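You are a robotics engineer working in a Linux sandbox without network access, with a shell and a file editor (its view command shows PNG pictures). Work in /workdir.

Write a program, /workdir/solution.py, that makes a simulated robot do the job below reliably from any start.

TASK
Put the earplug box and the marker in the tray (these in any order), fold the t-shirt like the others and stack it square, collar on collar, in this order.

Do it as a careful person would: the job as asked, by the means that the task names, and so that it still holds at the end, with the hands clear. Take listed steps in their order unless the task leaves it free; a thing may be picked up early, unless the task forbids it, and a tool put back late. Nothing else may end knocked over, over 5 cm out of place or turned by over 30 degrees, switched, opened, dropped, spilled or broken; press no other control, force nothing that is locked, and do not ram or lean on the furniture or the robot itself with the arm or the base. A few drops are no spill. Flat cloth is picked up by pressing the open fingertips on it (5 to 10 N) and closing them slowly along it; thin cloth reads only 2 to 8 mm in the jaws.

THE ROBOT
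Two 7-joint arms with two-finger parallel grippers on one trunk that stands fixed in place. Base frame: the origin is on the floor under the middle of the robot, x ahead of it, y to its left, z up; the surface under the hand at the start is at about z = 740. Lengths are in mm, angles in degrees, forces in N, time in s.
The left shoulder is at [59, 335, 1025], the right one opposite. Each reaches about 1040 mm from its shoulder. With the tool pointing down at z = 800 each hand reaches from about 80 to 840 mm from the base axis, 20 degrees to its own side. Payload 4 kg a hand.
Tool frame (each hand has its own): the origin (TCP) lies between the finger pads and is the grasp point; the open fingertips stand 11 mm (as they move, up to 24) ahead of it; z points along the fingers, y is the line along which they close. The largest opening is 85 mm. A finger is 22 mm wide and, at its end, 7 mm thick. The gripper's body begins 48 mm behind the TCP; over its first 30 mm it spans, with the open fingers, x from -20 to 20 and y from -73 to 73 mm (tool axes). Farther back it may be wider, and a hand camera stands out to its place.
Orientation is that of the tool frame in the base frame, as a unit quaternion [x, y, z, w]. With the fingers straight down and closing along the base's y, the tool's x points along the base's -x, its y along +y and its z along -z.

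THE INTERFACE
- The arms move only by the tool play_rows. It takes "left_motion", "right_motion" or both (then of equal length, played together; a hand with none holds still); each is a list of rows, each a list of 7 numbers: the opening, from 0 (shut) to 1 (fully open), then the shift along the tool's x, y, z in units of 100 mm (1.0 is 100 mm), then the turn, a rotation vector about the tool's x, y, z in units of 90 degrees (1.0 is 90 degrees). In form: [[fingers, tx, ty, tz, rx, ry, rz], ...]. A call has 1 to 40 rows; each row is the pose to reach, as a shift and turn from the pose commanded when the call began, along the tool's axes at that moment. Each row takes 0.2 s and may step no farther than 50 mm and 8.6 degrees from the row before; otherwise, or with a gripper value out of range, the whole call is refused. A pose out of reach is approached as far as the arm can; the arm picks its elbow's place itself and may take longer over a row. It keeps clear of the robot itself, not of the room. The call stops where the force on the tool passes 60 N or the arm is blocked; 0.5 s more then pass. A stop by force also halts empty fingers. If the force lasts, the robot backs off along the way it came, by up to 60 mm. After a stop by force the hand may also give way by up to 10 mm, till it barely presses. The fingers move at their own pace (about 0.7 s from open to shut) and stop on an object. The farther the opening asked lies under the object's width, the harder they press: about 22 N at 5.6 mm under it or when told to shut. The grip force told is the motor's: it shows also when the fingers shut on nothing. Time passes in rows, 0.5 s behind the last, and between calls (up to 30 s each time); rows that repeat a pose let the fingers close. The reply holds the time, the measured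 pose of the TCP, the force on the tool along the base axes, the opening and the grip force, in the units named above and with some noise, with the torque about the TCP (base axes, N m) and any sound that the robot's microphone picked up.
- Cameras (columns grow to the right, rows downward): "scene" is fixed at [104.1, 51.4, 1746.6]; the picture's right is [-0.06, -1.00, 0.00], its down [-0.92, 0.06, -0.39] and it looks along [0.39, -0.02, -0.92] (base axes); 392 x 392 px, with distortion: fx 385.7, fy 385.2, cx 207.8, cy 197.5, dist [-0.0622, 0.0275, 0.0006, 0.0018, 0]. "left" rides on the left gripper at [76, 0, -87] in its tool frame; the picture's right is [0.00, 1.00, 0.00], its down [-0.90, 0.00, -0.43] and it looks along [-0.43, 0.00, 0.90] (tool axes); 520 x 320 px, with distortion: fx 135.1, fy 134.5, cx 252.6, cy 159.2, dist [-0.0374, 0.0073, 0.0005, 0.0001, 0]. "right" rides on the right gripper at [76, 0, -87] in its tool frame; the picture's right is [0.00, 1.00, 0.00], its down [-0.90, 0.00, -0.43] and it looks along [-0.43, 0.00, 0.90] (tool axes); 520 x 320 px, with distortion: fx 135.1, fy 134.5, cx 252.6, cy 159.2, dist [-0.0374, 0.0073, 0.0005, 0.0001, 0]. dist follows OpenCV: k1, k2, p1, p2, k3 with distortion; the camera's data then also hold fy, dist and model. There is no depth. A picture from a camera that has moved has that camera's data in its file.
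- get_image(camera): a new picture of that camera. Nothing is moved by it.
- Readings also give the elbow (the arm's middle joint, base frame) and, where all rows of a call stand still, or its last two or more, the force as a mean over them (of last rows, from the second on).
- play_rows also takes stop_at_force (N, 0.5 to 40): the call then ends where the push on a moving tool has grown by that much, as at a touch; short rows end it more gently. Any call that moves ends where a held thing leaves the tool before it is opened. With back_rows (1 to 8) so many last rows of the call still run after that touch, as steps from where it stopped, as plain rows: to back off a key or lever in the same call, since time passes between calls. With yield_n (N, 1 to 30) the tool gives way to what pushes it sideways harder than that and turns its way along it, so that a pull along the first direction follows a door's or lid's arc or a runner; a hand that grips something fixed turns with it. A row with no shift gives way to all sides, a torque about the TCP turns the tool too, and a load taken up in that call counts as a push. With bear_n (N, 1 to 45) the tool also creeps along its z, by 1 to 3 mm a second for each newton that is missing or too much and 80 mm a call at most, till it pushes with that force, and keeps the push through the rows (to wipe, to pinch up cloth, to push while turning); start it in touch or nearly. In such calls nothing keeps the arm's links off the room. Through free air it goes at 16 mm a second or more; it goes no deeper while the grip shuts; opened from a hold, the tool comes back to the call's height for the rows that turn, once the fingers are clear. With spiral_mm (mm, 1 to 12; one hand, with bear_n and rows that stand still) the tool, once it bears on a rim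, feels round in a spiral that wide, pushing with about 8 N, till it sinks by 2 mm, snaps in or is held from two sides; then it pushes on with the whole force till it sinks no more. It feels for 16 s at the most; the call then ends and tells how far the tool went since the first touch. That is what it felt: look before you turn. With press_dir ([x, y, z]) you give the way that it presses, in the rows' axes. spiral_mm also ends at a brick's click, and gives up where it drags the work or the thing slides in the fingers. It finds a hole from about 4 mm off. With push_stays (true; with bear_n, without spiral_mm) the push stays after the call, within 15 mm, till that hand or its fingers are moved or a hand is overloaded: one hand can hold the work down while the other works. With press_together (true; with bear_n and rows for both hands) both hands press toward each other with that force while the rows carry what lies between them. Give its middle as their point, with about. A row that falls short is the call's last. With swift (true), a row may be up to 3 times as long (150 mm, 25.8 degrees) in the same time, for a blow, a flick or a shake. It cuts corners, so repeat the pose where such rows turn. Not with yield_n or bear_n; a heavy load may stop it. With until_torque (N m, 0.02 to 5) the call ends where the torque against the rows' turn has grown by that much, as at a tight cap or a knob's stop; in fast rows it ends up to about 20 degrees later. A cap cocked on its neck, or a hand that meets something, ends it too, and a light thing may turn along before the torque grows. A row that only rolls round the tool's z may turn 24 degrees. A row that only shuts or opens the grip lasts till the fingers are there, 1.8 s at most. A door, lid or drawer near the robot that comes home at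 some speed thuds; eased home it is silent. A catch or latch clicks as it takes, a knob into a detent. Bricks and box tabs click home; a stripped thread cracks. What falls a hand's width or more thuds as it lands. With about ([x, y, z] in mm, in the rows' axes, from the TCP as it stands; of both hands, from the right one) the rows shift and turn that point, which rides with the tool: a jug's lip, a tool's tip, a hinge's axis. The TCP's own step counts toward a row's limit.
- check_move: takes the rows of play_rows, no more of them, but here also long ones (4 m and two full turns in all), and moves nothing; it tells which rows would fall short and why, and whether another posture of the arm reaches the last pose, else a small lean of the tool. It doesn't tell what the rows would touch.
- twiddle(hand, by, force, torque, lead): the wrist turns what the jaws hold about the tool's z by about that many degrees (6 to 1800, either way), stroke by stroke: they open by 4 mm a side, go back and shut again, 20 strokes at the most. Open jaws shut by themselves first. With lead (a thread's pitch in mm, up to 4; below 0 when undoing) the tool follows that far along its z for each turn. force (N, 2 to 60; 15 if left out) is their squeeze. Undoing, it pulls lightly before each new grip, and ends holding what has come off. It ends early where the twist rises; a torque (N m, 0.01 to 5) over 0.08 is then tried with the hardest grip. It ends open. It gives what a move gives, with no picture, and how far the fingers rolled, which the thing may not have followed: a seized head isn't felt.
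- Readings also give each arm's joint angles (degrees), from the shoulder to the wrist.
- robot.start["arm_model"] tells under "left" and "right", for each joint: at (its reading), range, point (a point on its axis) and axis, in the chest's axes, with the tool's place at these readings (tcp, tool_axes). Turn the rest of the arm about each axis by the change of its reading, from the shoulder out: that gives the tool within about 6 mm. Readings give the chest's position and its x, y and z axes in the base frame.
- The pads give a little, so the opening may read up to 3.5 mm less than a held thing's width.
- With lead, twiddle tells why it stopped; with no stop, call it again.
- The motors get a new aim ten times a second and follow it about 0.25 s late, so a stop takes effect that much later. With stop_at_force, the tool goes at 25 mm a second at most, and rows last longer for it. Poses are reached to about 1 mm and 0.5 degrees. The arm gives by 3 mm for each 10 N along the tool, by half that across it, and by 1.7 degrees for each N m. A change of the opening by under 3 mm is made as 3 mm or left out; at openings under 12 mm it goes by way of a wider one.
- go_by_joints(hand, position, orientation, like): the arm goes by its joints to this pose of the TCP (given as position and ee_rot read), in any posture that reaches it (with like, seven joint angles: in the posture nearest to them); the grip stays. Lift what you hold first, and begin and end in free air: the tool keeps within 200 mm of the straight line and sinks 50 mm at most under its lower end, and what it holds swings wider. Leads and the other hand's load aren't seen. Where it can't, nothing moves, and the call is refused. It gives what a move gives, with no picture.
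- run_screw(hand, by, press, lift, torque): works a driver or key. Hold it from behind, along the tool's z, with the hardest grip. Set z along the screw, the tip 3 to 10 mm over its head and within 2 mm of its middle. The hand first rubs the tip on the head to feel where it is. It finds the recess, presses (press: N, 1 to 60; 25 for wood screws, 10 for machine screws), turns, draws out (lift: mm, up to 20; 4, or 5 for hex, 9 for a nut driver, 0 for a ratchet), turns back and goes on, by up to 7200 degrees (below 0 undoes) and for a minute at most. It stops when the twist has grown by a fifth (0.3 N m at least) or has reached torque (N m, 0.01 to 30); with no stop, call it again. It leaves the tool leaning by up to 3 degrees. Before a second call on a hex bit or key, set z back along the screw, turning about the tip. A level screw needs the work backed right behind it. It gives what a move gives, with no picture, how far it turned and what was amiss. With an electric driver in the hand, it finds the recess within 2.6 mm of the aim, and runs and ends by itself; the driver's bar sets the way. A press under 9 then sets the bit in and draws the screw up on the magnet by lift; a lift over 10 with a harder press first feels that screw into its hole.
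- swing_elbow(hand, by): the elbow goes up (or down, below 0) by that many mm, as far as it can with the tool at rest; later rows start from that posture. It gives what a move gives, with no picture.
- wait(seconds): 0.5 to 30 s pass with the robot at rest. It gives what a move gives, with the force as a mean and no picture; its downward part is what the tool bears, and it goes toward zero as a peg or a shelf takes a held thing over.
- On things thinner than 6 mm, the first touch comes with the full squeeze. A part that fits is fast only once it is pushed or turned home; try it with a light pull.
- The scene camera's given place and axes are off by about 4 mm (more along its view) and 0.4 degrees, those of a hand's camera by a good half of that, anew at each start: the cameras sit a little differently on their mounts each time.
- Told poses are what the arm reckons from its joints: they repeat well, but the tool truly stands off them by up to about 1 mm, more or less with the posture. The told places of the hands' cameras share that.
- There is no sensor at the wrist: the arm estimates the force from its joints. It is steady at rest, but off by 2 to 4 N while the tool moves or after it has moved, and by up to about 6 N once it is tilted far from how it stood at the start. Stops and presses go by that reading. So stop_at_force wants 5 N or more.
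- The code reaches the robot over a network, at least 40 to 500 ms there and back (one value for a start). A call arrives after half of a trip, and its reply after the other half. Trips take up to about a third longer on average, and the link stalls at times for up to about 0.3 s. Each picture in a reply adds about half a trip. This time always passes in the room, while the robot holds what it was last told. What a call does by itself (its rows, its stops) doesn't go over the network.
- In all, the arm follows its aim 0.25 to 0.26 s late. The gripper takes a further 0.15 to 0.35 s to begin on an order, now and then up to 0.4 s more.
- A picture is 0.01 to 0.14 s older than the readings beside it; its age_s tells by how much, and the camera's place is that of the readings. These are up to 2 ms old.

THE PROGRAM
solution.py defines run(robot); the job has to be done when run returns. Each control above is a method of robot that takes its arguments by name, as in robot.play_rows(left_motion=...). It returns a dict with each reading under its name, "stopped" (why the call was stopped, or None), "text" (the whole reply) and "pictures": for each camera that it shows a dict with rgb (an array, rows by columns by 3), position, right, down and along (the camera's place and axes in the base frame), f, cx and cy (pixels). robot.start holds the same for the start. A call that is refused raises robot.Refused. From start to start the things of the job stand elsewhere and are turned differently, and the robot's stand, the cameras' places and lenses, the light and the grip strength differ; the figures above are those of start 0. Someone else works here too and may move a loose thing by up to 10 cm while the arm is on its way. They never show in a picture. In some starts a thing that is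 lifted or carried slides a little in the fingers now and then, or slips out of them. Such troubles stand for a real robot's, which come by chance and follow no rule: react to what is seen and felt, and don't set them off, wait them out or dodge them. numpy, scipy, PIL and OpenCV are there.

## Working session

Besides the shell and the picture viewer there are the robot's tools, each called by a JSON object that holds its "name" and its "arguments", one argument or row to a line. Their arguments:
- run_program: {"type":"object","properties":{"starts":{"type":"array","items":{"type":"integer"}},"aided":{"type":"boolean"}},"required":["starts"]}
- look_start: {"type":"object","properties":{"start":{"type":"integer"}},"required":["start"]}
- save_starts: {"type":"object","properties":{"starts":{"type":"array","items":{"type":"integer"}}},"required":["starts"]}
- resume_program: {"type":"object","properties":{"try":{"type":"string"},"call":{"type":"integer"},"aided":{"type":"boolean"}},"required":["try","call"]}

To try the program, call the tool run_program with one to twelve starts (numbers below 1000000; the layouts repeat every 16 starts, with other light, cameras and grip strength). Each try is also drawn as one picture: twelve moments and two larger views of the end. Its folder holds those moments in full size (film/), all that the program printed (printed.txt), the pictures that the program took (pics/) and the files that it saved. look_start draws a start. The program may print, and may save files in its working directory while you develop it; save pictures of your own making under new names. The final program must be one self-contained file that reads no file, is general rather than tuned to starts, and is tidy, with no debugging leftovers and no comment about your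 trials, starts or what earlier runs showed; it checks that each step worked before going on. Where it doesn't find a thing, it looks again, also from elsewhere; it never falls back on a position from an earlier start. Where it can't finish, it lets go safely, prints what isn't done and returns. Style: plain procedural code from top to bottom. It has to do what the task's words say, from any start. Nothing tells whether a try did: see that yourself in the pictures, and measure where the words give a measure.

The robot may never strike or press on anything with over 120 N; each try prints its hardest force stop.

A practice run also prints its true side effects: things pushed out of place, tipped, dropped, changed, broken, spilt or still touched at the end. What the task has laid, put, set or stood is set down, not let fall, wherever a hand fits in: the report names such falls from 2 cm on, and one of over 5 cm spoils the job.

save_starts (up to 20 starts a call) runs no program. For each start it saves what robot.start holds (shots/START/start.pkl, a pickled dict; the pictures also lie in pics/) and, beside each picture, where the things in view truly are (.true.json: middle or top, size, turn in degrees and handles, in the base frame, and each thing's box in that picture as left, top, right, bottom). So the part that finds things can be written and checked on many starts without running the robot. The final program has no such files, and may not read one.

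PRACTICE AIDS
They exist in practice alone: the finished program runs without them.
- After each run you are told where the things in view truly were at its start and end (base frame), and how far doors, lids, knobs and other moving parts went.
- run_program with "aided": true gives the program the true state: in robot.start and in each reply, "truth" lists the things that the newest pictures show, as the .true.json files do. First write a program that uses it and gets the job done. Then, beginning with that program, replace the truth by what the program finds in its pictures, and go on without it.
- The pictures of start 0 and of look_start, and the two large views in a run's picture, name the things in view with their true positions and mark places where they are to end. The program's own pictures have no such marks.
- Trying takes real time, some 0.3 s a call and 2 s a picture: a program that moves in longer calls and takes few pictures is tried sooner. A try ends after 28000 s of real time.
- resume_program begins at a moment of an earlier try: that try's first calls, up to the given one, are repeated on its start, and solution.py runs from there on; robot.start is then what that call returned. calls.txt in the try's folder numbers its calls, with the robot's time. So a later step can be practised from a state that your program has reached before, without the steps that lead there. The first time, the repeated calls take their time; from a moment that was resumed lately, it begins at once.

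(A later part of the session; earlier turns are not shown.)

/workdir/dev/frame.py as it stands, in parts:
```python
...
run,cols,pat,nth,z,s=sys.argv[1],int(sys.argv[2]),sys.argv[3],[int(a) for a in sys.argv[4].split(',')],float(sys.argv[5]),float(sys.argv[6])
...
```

```bash
cd /workdir; cat runs/016_start200/log.txt | cut -c1-260; cat runs/016_start200/printed.txt
```

```text
start 200 {}
#1  t=2 real 4 n=7  | r [519, -480, 1029, 130, 0, 0] F[2, -3, 0] w85.2 e[208, -454, 1399]
#2 fill_tray/find_things/travel t=4 real 2 n=4  | l [479, 150, 1030, -180, 0, 0] F[1, -2, 0] w85.2 e[222, 323, 1413]
#3 p003_find_things_left top 746.0 neck [1003.0, -173.0]
   locate tray [380.4, 252.1, -6.3] 0.96 [385.0, 252.0, 755.0] -96.0
   locate earplug box [334.8, 40.3, -82.4] 0.94 [340.0, 40.0, 751.0] -85.0
   locate marker [445.4, 105.3, -26.9] 0.92 [449.0, 105.0, 749.0] -28.0
#4 fill_tray/put_in_tray/travel t=8 real 3 n=8  | l [335, 41, 880, -173, 0, 0] F[0, 0, 2] w72.4 e[221, 260, 1407]
#5 fill_tray/put_in_tray/hover t=10 real 2 n=2  | l [335, 40, 815, -173, 0, 0] F[3, 0, 2] w72.4 e[256, 233, 1384]
#6 p006_hover_left top 746.0 neck [1003.0, -173.0]
   locate earplug box [336.8, 40.3, 95.2] 0.96 [340.0, 40.0, 751.0] -85.0
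#7 fill_tray/put_in_tray t=11 real 1 n=1  | l [337, 40, 785, -175, 0, 0] F[0, 0, -1] w72.4 e[270, 214, 1370]
#8 fill_tray/put_in_tray t=14 real 3 n=1  | l [338, 41, 744, -175, 0, 0] F[1, 2, -1] w72.4 e[289, 190, 1349]
#9 fill_tray/put_in_tray t=17 real 4 n=1  | l [335, 41, 743, -175, 0, 0] F[2, 1, 0] w54.1 e[288, 188, 1349]
#10 fill_tray/put_in_tray t=18 real 2 n=3  | l [337, 40, 787, -175, 0, 0] F[-1, 1, 1] w54.1 e[270, 218, 1372]
#11 fill_tray/put_in_tray/hover t=21 real 4 n=10  | l [378, 229, 787, -96, 0, 0] F[0, -2, 0] w54.1 e[247, 282, 1399]
#12 p012_hover_left top 746.0 neck [1003.0, -173.0]
   locate tray [383.2, 243.3, -6.6] 0.66 [385.0, 252.0, 755.0] -96.0
#13 fill_tray/put_in_tray/hover t=22 real 2 n=1  | l [380, 219, 786, -97, 0, 0] F[1, -1, 2] w54.1 e[248, 279, 1398]
#14 p014_hover_left top 746.0 neck [1003.0, -173.0]
   locate tray [382.8, 242.2, -6.1] 0.58 [385.0, 252.0, 755.0] -96.0
#15 fill_tray/put_in_tray t=24 real 2 n=1  | l [380, 219, 787, -97, 0, 0] F[1, -1, 1] w54.1 e[247, 280, 1398]
#16 fill_tray/put_in_tray t=26 real 3 n=1  | l [381, 219, 748, -96, 0, 0] F[-1, 0, 2] w54.1 e[283, 267, 1376]
#17 fill_tray/put_in_tray t=28 real 2 n=1  | l [381, 219, 748, -96, 0, 0] F[-1, 0, 2] w63.6 e[283, 266, 1376]
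#18 fill_tray/put_in_tray t=29 real 2 n=4  | l [381, 218, 850, -96, 0, 0] F[1, -2, 0] w63.6 e[193, 299, 1423]
#19 fill_tray/find_things/travel t=33 real 3 n=13  | l [480, 149, 1030, -180, 0, 0] F[0, 0, -1] w85.2 e[217, 310, 1415]
#20 p020_find_things_left top 746.0 neck [1003.0, -173.0]
   locate tray [380.4, 251.8, -6.2] 0.97 [385.0, 252.0, 755.0] -96.0
   locate earplug box [376.7, 224.9, -5.7] 0.89 [381.0, 222.0, 755.0] -6.0
   locate marker [445.6, 105.4, -27.0] 0.92 [449.0, 105.0, 749.0] -28.0
#21 fill_tray/put_in_tray/travel t=40 real 6 n=21  | l [446, 106, 880, -27, 0, 0] F[0, 0, 0] w35.5 e[216, 215, 1398]
#22 fill_tray/put_in_tray/hover t=41 real 2 n=2  | l [445, 105, 815, -27, 0, 0] F[1, 0, 0] w35.5 e[249, 195, 1376]
#23 p023_hover_left top 746.0 neck [1003.0, -173.0]
   locate marker [451.2, 103.4, -26.8] 0.90 [449.0, 105.0, 749.0] -28.0
#24 fill_tray/put_in_tray t=42 real 1 n=1  | l [452, 103, 785, -27, 0, 0] F[-1, 0, -1] w35.5 e[269, 184, 1360]
#25 fill_tray/put_in_tray t=45 real 2 n=1  | l [451, 104, 743, -27, 0, 0] F[1, 0, 0] w35.5 e[292, 172, 1338]
#26 fill_tray/put_in_tray t=46 real 2 n=1  | l [452, 103, 744, -26, 0, 0] F[0, 0, 0] w17.7 e[290, 171, 1339]
#27 fill_tray/put_in_tray t=48 real 2 n=3  | l [452, 104, 786, -27, 0, 0] F[0, 0, 0] w17.7 e[267, 183, 1360]
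#28 fill_tray/put_in_tray/hover t=52 real 6 n=20  | l [382, 272, 786, -186, 0, 0] F[0, -2, 1] w17.7 e[269, 402, 1383]
#29 p029_hover_left top 746.0 neck [1003.0, -173.0]
   locate tray [380.9, 252.9, -6.1] 0.81 [385.0, 252.0, 755.0] -96.0
#30 fill_tray/put_in_tray t=54 real 2 n=1  | l [384, 275, 787, -186, 0, 0] F[0, -1, 2] w17.7 e[269, 400, 1383]
#31 fill_tray/put_in_tray t=56 real 3 n=1  | l [383, 274, 749, -186, 0, 0] F[1, 0, 2] w17.7 e[302, 383, 1365]
#32 fill_tray/put_in_tray t=58 real 2 n=1  | l [383, 274, 749, -186, 0, 0] F[1, 0, 2] w26.4 e[302, 386, 1364]
#33 fill_tray/put_in_tray t=60 real 2 n=4  | l [383, 274, 851, -186, 0, 0] F[1, -3, -1] w26.4 e[211, 412, 1409]
#34 fill_tray/find_things/travel t=62 real 2 n=7  | l [480, 149, 1029, -180, 0, 0] F[1, 0, 2] w85.2 e[248, 356, 1400]
#35 p035_find_things_left top 746.0 neck [1003.0, -173.0]
   locate tray [380.4, 252.1, -6.6] 0.97 [385.0, 252.0, 755.0] -96.0
   locate earplug box [376.3, 225.6, -5.8] 0.90 [381.0, 222.0, 755.0] -6.0
   locate marker [381.2, 276.4, -6.4] 0.84 [385.0, 274.0, 753.0] 174.0
#36 park_left/travel t=68 real 7 n=22  | l [400, 271, 931, -20, 0, 0] F[0, -2, 0] w85.2 e[146, 337, 1437]
#37 with_retries/fold_left_side/survey/travel t=71 real 3 n=6  | r [660, -401, 1041, 99, 0, 0] F[3, -1, 2] w85.2 e[351, -406, 1319]
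#38 p038_survey_right top 746.0 neck [1003.0, -173.0]
#39 with_retries/fold_left_side/survey/travel t=74 real 3 n=9  | r [609, -99, 1039, 99, 0, 0] F[2, 0, 0] w85.2 e[341, -259, 1330]
#40 p040_survey_right top 746.0 neck [1003.0, -173.0]
   locate flat shirt [320.0, -284.3, 9.0] 0.97
#41 with_retries/fold_left_side/travel t=79 real 5 n=13  | l [633, 170, 899, 10, 0, 0] F[-1, 0, 0] w40.8 e[348, 265, 1324] | r [381, -152, 900, 9, 0, 0] F[2, -1, 2] w40.0 e[174, -287, 1428]
#42 with_retries/fold_left_side/take t=81 real 3 n=4  | l [778, 173, 831, -2, 6, -4] F[0, 0, 1] w35.5 e[441, 272, 1194] | r [303, -49, 832, 9, 0, 0] F[2, -2, 1] w36.7 e[193, -216, 1407]
#43 p043_shift_seen_left top 746.0 neck [1003.0, -173.0]
#44 p044_shift_seen_right top 746.0 neck [1003.0, -173.0]
#45 with_retries/fold_left_side/take t=84 real 8 n=4  | l [804, 168, 744, -2, 8, -4] F[1, 1, 2] w35.5 e[459, 266, 1143] | r [303, -46, 744, 9, 0, 0] F[1, -2, 0] w37.2 e[240, -156, 1363]
#46 with_retries/fold_left_side/take t=87 real 87 n=11  | l [804, 150, 744, -2, 8, -8] F[-2, 3, 6] w2.0 e[460, 274, 1142] | r [306, -61, 744, 9, 0, 0] F[0, 1, 6] w2.4 e[242, -164, 1366]
   NOTE pinch {'left': ('sleeve', 2.0, [15.0, 1.0]), 'right': ('side', 2.4, [-0.0, 4.0])}
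#47 p047_pinch_left top 757.0 neck [1002.0, -172.0]
#48 p048_pinch_right top 757.0 neck [1002.0, -172.0]
#49 with_retries/fold_left_side/take t=90 real 47 n=5  | r [302, -48, 768, 9, 0, 0] F[1, 0, 1] w43.2 e[226, -174, 1379]
#50 with_retries/fold_left_side/take t=91 real 29 n=2  | r [303, -49, 832, 9, 0, 0] F[1, -1, -1] w37.2 e[193, -215, 1407]
#51 p051_shift_seen_right top 753.0 neck [1002.0, -172.0]
#52 with_retries/fold_left_side/take t=93 real 44 n=4  | r [303, -50, 743, 9, 0, 0] F[1, -2, 1] w37.2 e[241, -158, 1364]
#53 with_retries/fold_left_side/take t=96 real 69 n=11  | r [306, -66, 744, 9, 0, 0] F[0, 1, 6] w5.6 e[241, -166, 1367]
   NOTE pinch {'right': ('side', 5.6, [0.0, -0.0])}
#54 p054_pinch_right top 758.0 neck [1002.0, -172.0]
#55 with_retries/fold_left_side t=103 real 96 n=26  | l [839, -47, 753, -11, 27, -13] F[-2, 0, 2] w1.5 e[428, 166, 1146] | r [305, -13, 749, 9, 0, 0] F[2, -2, 2] w3.2 e[233, -141, 1359]
#56 with_retries/fold_left_side/release t=104 real 21 n=1  | l [842, -47, 760, -11, 27, -13] F[-2, 1, 1] w23.6 e[429, 167, 1145] | r [306, -11, 751, 9, 0, 0] F[2, -2, 1] w24.5 e[230, -140, 1360]
#57 with_retries/fold_left_side/release t=106 real 19 n=7  | l [849, -96, 859, -11, 30, -15] F[2, 0, 1] w23.6 e[413, 145, 1159] | r [312, -60, 853, 9, 0, 0] F[2, -1, 0] w24.5 e[181, -231, 1416]
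#58 with_retries/fold_left_side/park_left/travel t=110 real 4 n=15  | l [400, 270, 927, -20, 0, 0] F[1, -2, 0] w85.2 e[146, 333, 1437]
#59 with_retries/fold_right_side/survey/travel t=114 real 4 n=14  | r [631, -68, 1038, 99, 1, 1] F[2, 0, 0] w85.2 e[362, -231, 1300]
#60 p060_survey_right top 762.0 neck [964.0, 15.0]
#61 with_retries/fold_right_side/survey/travel t=117 real 2 n=7  | r [660, -257, 1041, 99, 0, 0] F[2, -1, 0] w85.2 e[359, -334, 1320]
#62 p062_survey_right top 762.0 neck [964.0, 15.0]
   locate shirt with one side folded [279.9, -74.5, 8.4] 0.96
   NOTE left edge [[640. 143.]
 [ 30. 137.]]
#63 with_retries/fold_right_side/travel t=122 real 6 n=18  | l [370, -61, 899, 0, 0, 0] F[1, 0, 0] w39.6 e[225, 174, 1379] | r [621, -620, 921, -20, 15, -10] F[3, -2, -1] w40.5 e[279, -435, 1368]
#64 with_retries/fold_right_side/take t=124 real 3 n=6  | l [333, -304, 832, 8, 0, 0] F[1, 1, 1] w36.7 e[225, -11, 1208]
#65 p065_shift_seen_left top 762.0 neck [964.0, 15.0]
#66 with_retries/fold_right_side/take t=126 real 6 n=4  | l [335, -304, 744, 8, 0, 0] F[0, 0, 3] w36.7 e[231, -24, 1175]
#67 with_retries/fold_right_side/take t=130 real 49 n=11  | l [332, -288, 743, 8, 0, -1] F[2, -5, 6] w6.0 e[232, -12, 1199]
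   NOTE pinch {'left': ('side', 6.0, [-0.0, -0.0])}
#68 p068_pinch_left top 762.0 neck [964.0, 15.0]
#69 with_retries/fold_right_side t=132 real 50 n=5  | l [330, -278, 753, 9, 4, -29] F[-2, -1, 0] w5.6 e[266, 75, 1288]
#70 with_retries/fold_right_side t=136 real 65 n=8  | r [866, -380, 899, 8, 20, -1] F[4, -2, 0] w40.5 e[441, -361, 1202]
#71 with_retries/fold_right_side/take t=138 real 63 n=3  | r [835, -378, 829, 19, 18, 10] F[2, -2, 0] w36.4 e[429, -415, 1209]
#72 p072_shift_seen_right top 762.0 neck [964.0, 14.0]
#73 with_retries/fold_right_side/take t=140 real 43 n=4  | r [867, -370, 746, 20, 18, 11] F[2, -2, 0] w36.4 e[459, -409, 1132]
#74 with_retries/fold_right_side/take t=144 real 65 n=11  | r [866, -355, 746, 19, 18, 14] F[1, -5, 7] w2.7 e[460, -413, 1126]
   NOTE pinch {'right': ('sleeve', 2.7, [4.0, -7.0])}
#75 p075_pinch_right top 763.0 neck [964.0, 12.0]
#76 with_retries/fold_right_side t=149 real 83 n=18  | l [308, -109, 756, 9, 4, -30] F[1, -1, 1] w5.6 e[300, 176, 1334] | r [794, 87, 758, 29, 22, 13] F[1, -1, 0] w2.7 e[414, -142, 1153]
#77 with_retries/fold_right_side/release t=150 real 23 n=1  | r [798, 83, 762, 29, 23, 13] F[2, 0, 0] w23.6 e[414, -144, 1155]
#78 with_retries/fold_right_side/release t=152 real 43 n=7  | r [792, 133, 862, 29, 25, 14] F[1, -1, 1] w23.6 e[393, -123, 1177]
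#79 with_retries/fold_right_side t=156 real 66 n=14  | r [638, -430, 952, 20, 0, 0] F[2, -1, 1] w85.2 e[333, -388, 1340]
#80 with_retries/fold_right_side t=158 real 28 n=4  | l [309, -111, 753, 8, 0, 0] F[0, 1, 1] w5.6 e[222, 80, 1322]
#81 with_retries/fold_right_side/release t=159 real 20 n=1  | l [308, -111, 752, 8, 0, 0] F[1, 1, 1] w23.6 e[224, 78, 1320]
#82 with_retries/fold_right_side/release t=162 real 18 n=7  | l [301, -60, 852, 8, 0, 0] F[2, -1, -1] w23.6 e[189, 155, 1385]
#83 with_retries/fold_right_side/park_left/travel t=164 real 3 n=10  | l [398, 270, 930, -20, 0, 0] F[-1, -2, 1] w84.8 e[141, 324, 1438]
#84 with_retries/fold_in_half/survey/travel t=168 real 3 n=13  | r [620, -35, 1041, 99, 2, 1] F[3, 0, 0] w85.2 e[352, -209, 1303]
#85 p085_survey_right top 764.0 neck [963.0, 11.0]
   locate shirt with both sides folded [277.1, -75.3, 8.8] 0.96
   NOTE strip [277.  -74.5   8.8] {'left': np.float64(124.91738093296686), 'right': np.float64(-130.72120757897696)} [134.61923314 137.76075331]
#86 with_retries/fold_in_half/travel t=175 real 7 n=25  | l [281, 26, 881, -81, 1, -8] F[2, 1, 1] w40.0 e[167, 273, 1428] | r [312, -175, 880, -81, -1, 8] F[2, 0, 2] w39.6 e[120, -300, 1440]
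#87 with_retries/fold_in_half/take t=176 real 2 n=2  | l [267, 23, 830, -81, 6, 1] F[1, 0, 0] w40.0 e[176, 203, 1409] | r [298, -177, 831, -81, 6, 1] F[0, 0, 0] w39.6 e[127, -257, 1434]
#88 p088_shift_seen_left top 764.0 neck [963.0, 11.0]
#89 p089_shift_seen_right top 764.0 neck [963.0, 11.0]
#90 with_retries/fold_in_half/take t=178 real 10 n=4  | l [294, 29, 744, -81, 6, 1] F[1, 0, 2] w40.0 e[220, 139, 1364] | r [321, -175, 744, -82, 6, 1] F[3, -2, 1] w39.6 e[236, -200, 1384]
#91 with_retries/fold_in_half/take t=182 real 78 n=11  | l [313, 31, 745, -82, 14, 2] F[1, -1, 4] w7.1 e[169, 104, 1362] | r [310, -177, 743, -81, 9, 1] F[-30, 5, 0] w14.8 e[229, -189, 1383]
#92 with_retries/let_go t=184 real 30 n=1  | l [314, 30, 744, -82, 14, 2] F[0, -1, 5] w7.1 e[170, 103, 1362] | r [310, -177, 743, -81, 9, 1] F[-30, 5, 0] w14.5 e[229, -189, 1383]
#93 with_retries/let_go t=186 real 28 n=1  | l [314, 31, 745, -82, 14, 2] F[2, 0, 2] w7.1 e[169, 104, 1363] | r [341, -172, 750, -81, 13, 2] F[3, -1, 0] w6.5 e[224, -188, 1385]
#94 let_go t=186 real 16 n=1  | l [314, 31, 745, -82, 14, 2] F[2, 0, 2] w7.1 e[169, 104, 1363] | r [341, -172, 750, -81, 13, 2] F[3, -1, 0] w6.5 e[224, -188, 1385]
#95 let_go t=188 real 26 n=1  | l [314, 31, 747, -82, 14, 2] F[2, -1, 2] w7.1 e[169, 105, 1364] | r [341, -172, 747, -81, 13, 2] F[3, -1, 2] w6.5 e[228, -186, 1383]
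#96 let_go t=189 real 36 n=1  | l [314, 31, 747, -82, 14, 2] F[2, -1, 1] w19.2 e[169, 105, 1363] | r [341, -171, 745, -81, 13, 2] F[3, -1, 0] w18.4 e[230, -185, 1382]
#97 let_go t=191 real 41 n=6  | l [313, 32, 900, -82, 14, 2] F[0, -1, -1] w19.2 e[132, 234, 1428] | r [341, -173, 901, -81, 13, 2] F[2, -2, 0] w18.4 e[76, -303, 1444]
wall 1522.815173149109
Trying again: a move ended early (out of reach).
Stopped: a move ended early (out of reach).
Not done: the t-shirt is not folded and stacked.
```

```bash
cd /workdir; head -45 runs/016_start201/log.txt | cut -c1-220; for d in runs/016_*; do echo == $d; grep -E "NOTE (home|pushed|laid|end)|   truth" $d/log.txt | cut -c1-200; done
```

```text
start 201 {'packet': {'bite': 30}, 'z1': 17, 'stroke1': 50}
#1  t=3 real 3 n=7  | r [520, -479, 1030, 130, 0, 0] F[0, 0, 0] w85.1 e[207, -456, 1398]
#2 fill_tray/find_things/travel t=4 real 1 n=4  | l [480, 150, 1029, -180, 0, 0] F[0, 0, -1] w85.1 e[230, 335, 1410]
#3 p003_find_things_left top 746.0 neck [1003.0, -173.0]
   locate tray [384.6, 249.0, 28.1] 0.96 [383.0, 252.0, 755.0] -61.0
   locate earplug box [378.8, 99.4, -37.1] 0.94 [378.0, 101.0, 751.0] -36.0
   locate marker [544.0, 79.0, 27.0] 0.62 [540.0, 83.0, 749.0] 28.0
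#4 fill_tray/put_in_tray/travel t=8 real 4 n=9  | l [379, 100, 881, -127, 0, 0] F[0, 0, 0] w73.3 e[219, 285, 1412]
#5 fill_tray/put_in_tray/hover t=9 real 2 n=2  | l [378, 99, 815, -127, 0, 0] F[1, 0, 1] w73.3 e[260, 261, 1389]
#6 p006_hover_left top 746.0 neck [1003.0, -173.0]
   locate earplug box [380.9, 100.5, -37.4] 0.95 [378.0, 101.0, 751.0] -36.0
#7 fill_tray/put_in_tray t=10 real 1 n=1  | l [382, 100, 785, -127, 0, 0] F[-1, 0, -1] w73.3 e[278, 248, 1376]
#8 fill_tray/put_in_tray t=12 real 2 n=1  | l [381, 101, 744, -128, 0, 0] F[0, 1, 1] w73.3 e[302, 227, 1353]
#9 fill_tray/put_in_tray t=14 real 2 n=1  | l [382, 101, 744, -127, 0, 0] F[-1, 0, 2] w53.6 e[305, 230, 1352]
#10 fill_tray/put_in_tray t=15 real 2 n=3  | l [381, 101, 786, -128, 0, 0] F[0, 0, -1] w54.7 e[278, 251, 1376]
#11 fill_tray/put_in_tray/hover t=18 real 3 n=9  | l [395, 227, 786, -62, 0, 0] F[0, 0, -1] w53.6 e[256, 282, 1394]
#12 p012_hover_left top 746.0 neck [1003.0, -173.0]
   locate tray [389.7, 246.6, 28.3] 0.65 [383.0, 252.0, 755.0] -61.0
#13 fill_tray/put_in_tray t=19 real 2 n=1  | l [400, 226, 787, -62, 0, 0] F[0, 1, -1] w53.6 e[257, 281, 1393]
#14 fill_tray/put_in_tray t=20 real 2 n=1 stopped in row 1 (left hand): the force on the tool changed by as much as was asked; the commanded pose now lies on the row's line, as far along as the tool got | l [401, 226, 77
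#15 fill_tray/put_in_tray t=21 real 2 n=1  | l [401, 226, 778, -62, 0, 0] F[1, -1, -2] w62.3 e[265, 279, 1389]
#16 fill_tray/put_in_tray t=22 real 1 n=3  | l [401, 225, 850, -62, 0, 0] F[1, 0, 0] w62.3 e[206, 298, 1418]
#17 fill_tray/find_things/travel t=26 real 4 n=17  | l [479, 151, 1030, -180, 0, 0] F[0, 0, 0] w85.1 e[223, 327, 1413]
#18 p018_find_things_left top 746.0 neck [1003.0, -173.0]
   locate tray [384.5, 249.2, 28.0] 0.97 [384.0, 252.0, 755.0] -62.0
   locate earplug box [401.1, 227.8, 28.4] 0.88 [400.0, 227.0, 765.0] 28.0
   locate marker [544.0, 78.9, 26.8] 0.61 [540.0, 83.0, 749.0] 28.0
#19 fill_tray/put_in_tray/travel t=29 real 3 n=6  | l [545, 78, 879, -153, 0, 0] F[1, 1, -1] w36.1 e[323, 256, 1345]
#20 fill_tray/put_in_tray/hover t=30 real 1 n=2  | l [545, 79, 815, -153, 0, 0] F[0, 1, 0] w36.1 e[345, 248, 1323]
#21 p021_hover_left top 746.0 neck [1003.0, -173.0]
   locate marker [543.8, 81.8, 27.2] 0.89 [540.0, 83.0, 749.0] 28.0
#22 fill_tray/put_in_tray t=31 real 1 n=1  | l [544, 81, 786, -153, 0, 0] F[0, 1, -1] w36.1 e[356, 244, 1311]
#23 fill_tray/put_in_tray t=34 real 3 n=1  | l [543, 83, 743, -153, 0, 0] F[1, 0, 0] w36.1 e[373, 236, 1290]
#24 fill_tray/put_in_tray t=35 real 2 n=1  | l [544, 82, 744, -153, 0, 0] F[0, 0, 0] w17.9 e[373, 239, 1291]
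#25 fill_tray/put_in_tray t=36 real 2 n=3  | l [544, 82, 787, -152, 0, 0] F[1, 0, 0] w17.5 e[356, 242, 1311]
#26 fill_tray/put_in_tray/hover t=38 real 4 n=8  | l [374, 269, 788, -152, 0, 0] F[1, 0, 4] w17.5 e[252, 347, 1399]
#27 p027_hover_left top 746.0 neck [1003.0, -173.0]
   locate tray [374.8, 253.1, 28.9] 0.89 [374.0, 255.0, 755.0] -61.0
#28 fill_tray/put_in_tray/hover t=40 real 2 n=1  | l [366, 272, 787, -151, 0, 0] F[2, 0, 4] w17.5 e[248, 347, 1401]
#29 p029_hover_left top 746.0 neck [1003.0, -173.0]
   locate tray [373.1, 253.2, 29.4] 0.86 [372.0, 255.0, 755.0] -61.0
#30 fill_tray/put_in_tray t=40 real 2 n=1  | l [362, 272, 786, -150, 0, 0] F[1, 1, 1] w17.5 e[249, 347, 1400]
#31 fill_tray/put_in_tray t=42 real 2 n=1 stopped in row 1 (left hand): the force on the tool changed by as much as was asked; the commanded pose now lies on the row's line, as far along as the tool got | l [361, 272, 78
#32 fill_tray/put_in_tray t=43 real 2 n=1  | l [362, 272, 785, -151, 0, 0] F[0, 0, 0] w25.8 e[249, 347, 1400]
#33 fill_tray/put_in_tray t=44 real 1 n=3  | l [362, 272, 850, -151, 0, 0] F[0, 1, 0] w25.8 e[183, 357, 1426]
== runs/016_start200
== runs/016_start201
   NOTE home [ 610.01336302 -707.13800525    7.60293979]
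   truth [([608.0, -707.0], 9.0), ([614.0, -701.0], 6.0)]
   NOTE pushed [ 595. -598.    8.] [ 599. -599.    8.]
   truth [([598.0, -596.0], 7.0), ([603.0, -601.0], 6.0)]
   NOTE pushed [ 580. -391.    4.] [ 579. -392.    4.]
   truth [([577.0, -390.0], 3.0), ([582.0, -395.0], 2.0)]
   NOTE laid [ 578.65535094 -392.3189931     3.77432875] [ 576.38036997 -390.77674689    1.73797917]
   truth [([577.0, -389.0], 3.0), ([582.0, -395.0], 2.0)]
   NOTE pushed [ 598. -618.    8.] [ 580. -624.    1.]
   truth [([580.0, -618.0], 0.0), ([584.0, -622.0], -2.0)]
   NOTE pushed [ 610. -707.    8.] [ 609. -707.    8.]
   truth [([608.0, -703.0], 7.0), ([612.0, -705.0], 6.0)]
   NOTE end [ 610.01336302 -707.13800525    7.60293979]
   truth [([608.0, -703.0], 7.0), ([612.0, -705.0], 6.0)]
== runs/016_start202
   NOTE home [ 621.5407805  -702.76787305    2.4806256 ]
   truth [([622.0, -703.0], 4.0), ([628.0, -697.0], 1.0)]
   NOTE pushed [ 617. -593.    2.] [ 621. -593.    3.]
   truth [([620.0, -590.0], 3.0), ([628.0, -697.0], 1.0)]
   NOTE pushed [ 580. -374.    9.] [ 581. -373.   10.]
   truth [([580.0, -371.0], 9.0), ([628.0, -697.0], 1.0)]
   NOTE laid [ 580.81263264 -372.6165741     9.7994187 ] [ 568.85396154 -358.65595092    8.09539541]
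   truth [([579.0, -368.0], 9.0), ([585.0, -375.0], 7.0)]
   NOTE pushed [ 618. -613.    2.] [ 637. -616.    9.]
   truth [([636.0, -608.0], 8.0), ([641.0, -608.0], 7.0)]
   NOTE pushed [ 622. -703.    2.] [ 643. -710.    9.]
   truth [([642.0, -701.0], 8.0), ([648.0, -700.0], 7.0)]
   NOTE end [ 621.5407805  -702.76787305    2.4806256 ]
   truth [([642.0, -701.0], 8.0), ([648.0, -700.0], 7.0)]
== runs/016_start203
   NOTE home [ 691.95316241 -745.4321385     8.70888283]
   truth [([695.0, -748.0], 8.0), ([700.0, -742.0], 6.0)]
   NOTE pushed [ 675. -637.    9.] [ 687. -641.    5.]
   truth [([687.0, -639.0], 5.0), ([691.0, -652.0], 5.0)]
   NOTE pushed [ 676. -532.    5.] [ 681. -526.    4.]
   truth [([681.0, -524.0], 4.0), ([685.0, -537.0], 4.0)]
   NOTE pushed [ 580. -354.    4.] [ 600. -342.    1.]
   truth [([601.0, -340.0], 1.0), ([604.0, -352.0], 0.0)]
   NOTE laid [ 600.37534305 -341.73825154    1.09844954] [ 598.0722423  -341.58551029    1.90037741]
   truth [([601.0, -338.0], 1.0), ([604.0, -352.0], 0.0)]
   NOTE pushed [ 678. -656.    9.] [ 678. -652.   10.]
   truth [([678.0, -648.0], 10.0), ([678.0, -649.0], 9.0)]
   NOTE pushed [ 692. -745.    9.] [ 676. -750.    3.]
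   truth [([676.0, -745.0], 3.0), ([675.0, -746.0], 2.0)]
   NOTE end [ 691.95316241 -745.4321385     8.70888283]
   truth [([676.0, -745.0], 3.0), ([675.0, -746.0], 2.0)]
== runs/016_start204
   NOTE home [ 643.44114029 -721.88612337    2.16227944]
   truth [([646.0, -724.0], 4.0), ([652.0, -718.0], 1.0)]
   NOTE pushed [ 639. -612.    2.] [ 647. -611.    2.]
   truth [([648.0, -611.0], 2.0), ([652.0, -618.0], 1.0)]
   NOTE pushed [ 580. -357.    8.] [ 587. -353.    7.]
   truth [([588.0, -352.0], 7.0), ([592.0, -359.0], 6.0)]
   NOTE laid [ 586.74438149 -352.63491163    7.44981725] [ 569.85115177 -345.82617803    4.71097355]
   truth [([587.0, -351.0], 7.0), ([592.0, -358.0], 6.0)]
   NOTE pushed [ 640. -632.    2.] [ 656. -629.    8.]
   truth [([658.0, -624.0], 8.0), ([661.0, -625.0], 8.0)]
   NOTE pushed [ 643. -722.    2.] [ 651. -719.    4.]
   truth [([655.0, -716.0], 4.0), ([658.0, -717.0], 4.0)]
   NOTE end [ 643.44114029 -721.88612337    2.16227944]
   truth [([655.0, -716.0], 4.0), ([658.0, -717.0], 4.0)]
== runs/016_start205
   NOTE home [ 652.60749005 -733.66886203    3.03029036]
   truth [([656.0, -728.0], 4.0), ([662.0, -722.0], 2.0)]
   NOTE pushed [ 647. -624.    3.] [ 653. -629.    3.]
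   truth [([654.0, -621.0], 3.0), ([659.0, -630.0], 1.0)]
   NOTE pushed [ 580. -376.    8.] [ 589. -376.    8.]
   truth [([589.0, -368.0], 8.0), ([594.0, -376.0], 6.0)]
   NOTE laid [ 588.72448979 -375.80291181    7.80909343] [ 584.72940568 -374.49145288    3.91097956]
   truth [([588.0, -367.0], 7.0), ([594.0, -376.0], 6.0)]
   NOTE pushed [ 648. -644.    3.] [ 652. -643.    7.]
   truth [([652.0, -634.0], 6.0), ([654.0, -636.0], 4.0)]
   NOTE pushed [ 653. -734.    3.] [ 659. -735.    6.]
   truth [([660.0, -724.0], 5.0), ([661.0, -725.0], 3.0)]
   NOTE end [ 652.60749005 -733.66886203    3.03029036]
   truth [([660.0, -724.0], 5.0), ([661.0, -725.0], 3.0)]
== runs/016_start206
   NOTE home [ 631.66616246 -728.7161892     3.82492743]
   truth [([633.0, -730.0], 5.0), ([639.0, -725.0], 3.0)]
   NOTE pushed [ 624. -619.    4.] [ 631. -618.    4.]
   truth [([632.0, -617.0], 4.0), ([637.0, -624.0], 2.0)]
   NOTE pushed [ 580. -364.    8.] [ 579. -361.    9.]
   truth [([579.0, -360.0], 8.0), ([585.0, -367.0], 7.0)]
   NOTE laid [ 579.11177396 -361.49676112    8.79479358] [ 571.15870888 -357.16875945    6.85204077]
   truth [([578.0, -359.0], 8.0), ([585.0, -366.0], 7.0)]
   NOTE pushed [ 626. -639.    4.] [ 623. -639.    4.]
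   truth [([623.0, -632.0], 3.0), ([627.0, -633.0], 1.0)]
   NOTE pushed [ 632. -729.    4.] [ 639. -727.    8.]
   truth [([639.0, -720.0], 6.0), ([644.0, -721.0], 5.0)]
   NOTE end [ 631.66616246 -728.7161892     3.82492743]
   truth [([639.0, -720.0], 6.0), ([644.0, -721.0], 5.0)]
== runs/016_start207
   NOTE home [ 636.58530906 -745.89415       9.83790066]
   truth [([636.0, -748.0], 9.0), ([642.0, -741.0], 7.0)]
   NOTE pushed [ 618. -638.   10.] [ 622. -640.    9.]
   truth [([622.0, -640.0], 9.0), ([628.0, -648.0], 7.0)]
   NOTE pushed [ 605. -532.    9.] [ 605. -528.    9.]
   truth [([606.0, -528.0], 9.0), ([611.0, -536.0], 7.0)]
   NOTE pushed [ 580. -356.   -0.] [ 579. -353.    0.]
   truth [([580.0, -353.0], 0.0), ([584.0, -361.0], -2.0)]
   NOTE laid [ 5.78750818e+02 -3.53368939e+02  7.23491568e-03] [ 5.71081870e+02 -3.51046344e+02  1.56888188e-01]
   truth [([580.0, -352.0], 0.0), ([584.0, -361.0], -2.0)]
   NOTE pushed [ 621. -657.   10.] [ 624. -655.   12.]
   truth [([624.0, -649.0], 11.0), ([627.0, -650.0], 10.0)]
   NOTE pushed [ 637. -746.   10.] [ 642. -746.   12.]
   truth [([641.0, -739.0], 11.0), ([645.0, -739.0], 9.0)]
   NOTE end [ 636.58530906 -745.89415       9.83790066]
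   truth [([641.0, -739.0], 11.0), ([645.0, -739.0], 9.0)]
== runs/016_start208
   NOTE home [ 709.9695074  -727.9111541     4.45179178]
   truth [([708.0, -731.0], 5.0), ([714.0, -725.0], 2.0)]
   NOTE pushed [ 701. -618.    4.] [ 713. -624.    1.]
   truth [([709.0, -622.0], 1.0), ([714.0, -725.0], 2.0)]
   NOTE pushed [ 581. -376.    9.] [ 606. -359.    5.]
   truth [([602.0, -357.0], 5.0), ([606.0, -371.0], 5.0)]
   NOTE pushed [ 581. -376.    9.] [ 604. -364.    7.]
   truth [([599.0, -364.0], 7.0), ([606.0, -371.0], 5.0)]
   NOTE laid [ 603.62555294 -364.42463583    6.94732787] [ 600.51729553 -356.14462003    8.91840053]
   truth [([599.0, -363.0], 7.0), ([605.0, -371.0], 5.0)]
   NOTE pushed [ 703. -638.    4.] [ 703. -638.    7.]
   truth [([698.0, -629.0], 8.0), ([605.0, -371.0], 5.0)]
   NOTE pushed [ 710. -728.    4.] [ 714. -732.    6.]
   truth [([709.0, -721.0], 7.0), ([605.0, -371.0], 5.0)]
   NOTE end [ 709.9695074  -727.9111541     4.45179178]
   truth [([709.0, -721.0], 7.0), ([605.0, -371.0], 5.0)]
== runs/016_start210
   NOTE home [ 629.05050062 -682.14499988   12.49136256]
   truth [([632.0, -684.0], 12.0), ([638.0, -678.0], 10.0)]
   NOTE pushed [ 605. -575.   12.] [ 605. -573.   12.]
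   truth [([608.0, -572.0], 13.0), ([638.0, -678.0], 10.0)]
   NOTE pushed [ 580. -341.    6.] [ 581. -341.    6.]
   truth [([583.0, -340.0], 6.0), ([638.0, -678.0], 10.0)]
   NOTE laid [ 580.50941309 -341.23559522    6.33228314] [ 577.95582    -326.65246979    7.68251626]
   truth [([583.0, -340.0], 6.0), ([588.0, -344.0], 5.0)]
   NOTE pushed [ 610. -594.   12.] [ 616. -587.   15.]
   truth [([618.0, -582.0], 14.0), ([623.0, -583.0], 13.0)]
   NOTE pushed [ 629. -682.   12.] [ 640. -679.   17.]
   truth [([641.0, -674.0], 16.0), ([647.0, -673.0], 15.0)]
   NOTE end [ 629.05050062 -682.14499988   12.49136256]
   truth [([641.0, -674.0], 16.0), ([647.0, -673.0], 15.0)]
== runs/016_start211
   NOTE home [ 667.06796694 -727.43460077    8.33210579]
   truth [([674.0, -733.0], 8.0), ([679.0, -727.0], 5.0)]
   NOTE pushed [ 651. -619.    8.] [ 653. -616.    8.]
   truth [([658.0, -619.0], 8.0), ([662.0, -627.0], 7.0)]
   NOTE pushed [ 580. -364.    8.] [ 583. -356.    7.]
   truth [([589.0, -357.0], 8.0), ([593.0, -365.0], 7.0)]
   NOTE laid [ 582.81322117 -356.41622015    7.21528063] [ 560.34232344 -350.85889529    7.27777835]
   truth [([589.0, -356.0], 7.0), ([593.0, -365.0], 7.0)]
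   NOTE pushed [ 654. -638.    8.] [ 632. -640.    3.]
   truth [([637.0, -639.0], 2.0), ([637.0, -641.0], 1.0)]
   NOTE pushed [ 667. -727.    8.] [ 657. -725.    7.]
   truth [([662.0, -724.0], 6.0), ([662.0, -726.0], 5.0)]
   NOTE end [ 667.06796694 -727.43460077    8.33210579]
   truth [([662.0, -724.0], 6.0), ([662.0, -726.0], 5.0)]
== runs/016_start214
   NOTE home [ 607.00585521 -660.32348912    8.99250049]
   truth [([609.0, -661.0], 10.0), ([615.0, -655.0], 7.0)]
   NOTE pushed [ 590. -552.    9.] [ 592. -553.    9.]
   truth [([593.0, -551.0], 9.0), ([599.0, -554.0], 7.0)]
   NOTE pushed [ 580. -340.    7.] [ 577. -342.    7.]
   truth [([579.0, -341.0], 7.0), ([585.0, -344.0], 5.0)]
   NOTE laid [ 577.13479022 -342.22217662    7.14601331] [ 572.05908709 -341.54973717    6.06431793]
   truth [([579.0, -340.0], 7.0), ([585.0, -343.0], 5.0)]
   NOTE pushed [ 593. -571.    9.] [ 593. -569.    9.]
   truth [([594.0, -566.0], 8.0), ([600.0, -566.0], 6.0)]
   NOTE pushed [ 607. -660.    9.] [ 613. -656.   12.]
   truth [([615.0, -652.0], 11.0), ([620.0, -652.0], 9.0)]
   NOTE end [ 607.00585521 -660.32348912    8.99250049]
   truth [([615.0, -652.0], 11.0), ([620.0, -652.0], 9.0)]
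```

```bash
cd /workdir; ls runs/016_start200 runs/016_start200/film; python3 - <<'F'
import cv2,numpy as np
a=[cv2.imread('runs/016_start200/'+n) for n in ('p085_survey_right.png','p088_shift_seen_left.png','p089_shift_seen_right.png')]
cv2.imwrite('/tmp/s.png',cv2.resize(np.vstack(a),None,fx=1.5,fy=1.5,interpolation=cv2.INTER_CUBIC))
F
cat dev/grid.py; cat dev/frame.py
```

```text
runs/016_start200:
calls.txt
film
film.png
log.txt
p003_find_things_left.json
p003_find_things_left.png
p006_hover_left.json
p006_hover_left.png
p012_hover_left.json
p012_hover_left.png
p014_hover_left.json
p014_hover_left.png
p020_find_things_left.json
p020_find_things_left.png
p023_hover_left.json
p023_hover_left.png
p029_hover_left.json
p029_hover_left.png
p035_find_things_left.json
p035_find_things_left.png
p038_survey_right.json
p038_survey_right.png
p040_survey_right.json
p040_survey_right.png
p043_shift_seen_left.json
p043_shift_seen_left.png
p044_shift_seen_right.json
p044_shift_seen_right.png
p047_pinch_left.json
p047_pinch_left.png
p048_pinch_right.json
p048_pinch_right.png
p051_shift_seen_right.json
p051_shift_seen_right.png
p054_pinch_right.json
p054_pinch_right.png
p060_survey_right.json
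p060_survey_right.png
p062_survey_right.json
p062_survey_right.png
p065_shift_seen_left.json
p065_shift_seen_left.png
p068_pinch_left.json
p068_pinch_left.png
p072_shift_seen_right.json
p072_shift_seen_right.png
p075_pinch_right.json
p075_pinch_right.png
p085_survey_right.json
p085_survey_right.png
p088_shift_seen_left.json
p088_shift_seen_left.png
p089_shift_seen_right.json
p089_shift_seen_right.png
pics
printed.txt
solution.py

runs/016_start200/film:
00_0s.png
01_14s.png
02_33s.png
03_45s.png
04_58s.png
05_81s.png
06_93s.png
07_117s.png
08_132s.png
09_149s.png
10_177s.png
11_191s.png
"""grid.py RUNNO cols pattern nth box z [starts]: top-down crop of the nth picture matching pattern in each start"""
import sys,glob,os,re; sys.path.insert(0,'/workdir/dev')
from vis import *
run,cols,pat,nth=sys.argv[1],int(sys.argv[2]),sys.argv[3],[int(a) for a in sys.argv[4].split(',')]
mode=sys.argv[5]; ims=[]
dirs=sorted(glob.glob(f'/workdir/runs/{run}_*'),key=lambda d:int(re.findall(r'\d+',d)[-1]))
if len(sys.argv)>7: dirs=[d for k in sys.argv[7].split(',') for d in dirs if d.endswith('start'+k)]
for d in dirs:
  for pt in pat.split(','):
    fs=sorted(glob.glob(f'{d}/p[0-9]*_{pt}*.png'))
    for n in nth:
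        try: f=fs[n]
        except IndexError: continue
        if mode.startswith('raw'):
            v=[int(a) for a in mode[3:].split(',')] if len(mode)>3 else [0,520,0,320]
            im=cv2.imread(f)[v[2]:v[3],v[0]:v[1]]; k=float(sys.argv[6]); im=cv2.resize(im,None,fx=k,fy=k,interpolation=cv2.INTER_CUBIC)
        else:
            p=load(f); v=[float(a) for a in mode.split(',')]
            if len(v)==3:
                c=np.array(p['position'])[:2]; v=[c[0]-v[0],c[0]+v[0],c[1]-v[1]-76,c[1]+v[1]-76,v[2]]
            im=ortho(p,z=float(sys.argv[6]),**dict(zip(('x0','x1','y0','y1','s'),v)))
        g=im.astype(np.float32); im=np.clip(g*min(2.0,200/np.percentile(g[:,:,2],85)),0,255).astype(np.uint8)
        cv2.putText(im,d.split('_')[-1][5:]+' '+os.path.basename(f)[:-4],(3,im.shape[0]-5),0,.4,(255,255,255)); ims.append(im)
H=max(i.shape[0] for i in ims);W=max(i.shape[1] for i in ims)
ims=[np.pad(i,((0,H-i.shape[0]),(0,W-i.shape[1]),(0,0))) for i in ims]
while len(ims)%cols: ims.append(ims[0]*0)
cv2.imwrite('/tmp/s.png',np.vstack([np.hstack(ims[r:r+cols]) for r in range(0,len(ims),cols)]))
"""frame.py RUN cols pattern nth z mmpp [starts]: top-down view in the frame of the pile's true pose (or of the packet)"""
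import sys,glob,os,re; sys.path.insert(0,'/workdir/dev')
from vis import *
run,cols,pat,nth,z,s=sys.argv[1],int(sys.argv[2]),sys.argv[3],[int(a) for a in sys.argv[4].split(',')],float(sys.argv[5]),float(sys.argv[6])
dirs=sorted(glob.glob(f'/workdir/runs/{run}_*'),key=lambda d:int(re.findall(r'\d+',d)[-1]))
if len(sys.argv)>7: dirs=[d for k in sys.argv[7].split(',') for d in dirs if d.endswith('start'+k)]
ims=[]
for d in dirs:
  log=open(d+'/log.txt').read()
  for pt in pat.split(','):
    for n in nth:
        fs=sorted(glob.glob(f'{d}/p[0-9]*_{pt}*.png'))
        try: f=fs[n]
        except IndexError: continue
        p=load(f); T=json.load(open(f[:-4]+'.json'))['truth']
        after=log[log.index(os.path.basename(f)[:-4]):].split('\n')[1]
        g=re.search(r'locate (.*) \[(.*?)\] ',after)
        if g and ('pile' not in g[1] or 'folded red t-shirt' not in T): pose=[float(a) for a in g[2].split(',')]
        elif 'folded red t-shirt' in T: t=T['folded red t-shirt']; pose=[*t['centre'][:2],t['yaw']+90]
        else: continue
        U,V=np.meshgrid(np.arange(210,-215,-s),np.arange(185,-185,-s),indexing='ij'); a=np.radians(pose[2])
        X=pose[0]+U*np.cos(a)-V*np.sin(a); Y=pose[1]+U*np.sin(a)+V*np.cos(a)
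        u,v=project(p,np.stack([X,Y,np.full_like(X,z)],-1))
        im=cv2.remap(p['rgb'][:,:,::-1].copy(),u.astype('f4'),v.astype('f4'),cv2.INTER_CUBIC).astype(np.float32)
        im=np.clip(im*min(2.2,210/np.percentile(im[:,:,2],70)),0,255).astype(np.uint8)
        for uu in (-186,186): im[int((210-uu)/s),::5]=(0,255,255)
        for vv in (-143,0,143): im[::5 if vv else 12,int((185-vv)/s)]=(0,255,255)
        cv2.putText(im,d.split('_')[-1][5:]+' '+os.path.basename(f)[:-10]+' top %s'%T.get('red t-shirt',{}).get('top_z',''),(3,im.shape[0]-5),0,.4,(255,255,255)); ims.append(im)
while len(ims)%cols: ims.append(ims[0]*0)
cv2.imwrite('/tmp/s.png',np.vstack([np.hstack(ims[r:r+cols]) for r in range(0,len(ims),cols)]))
```

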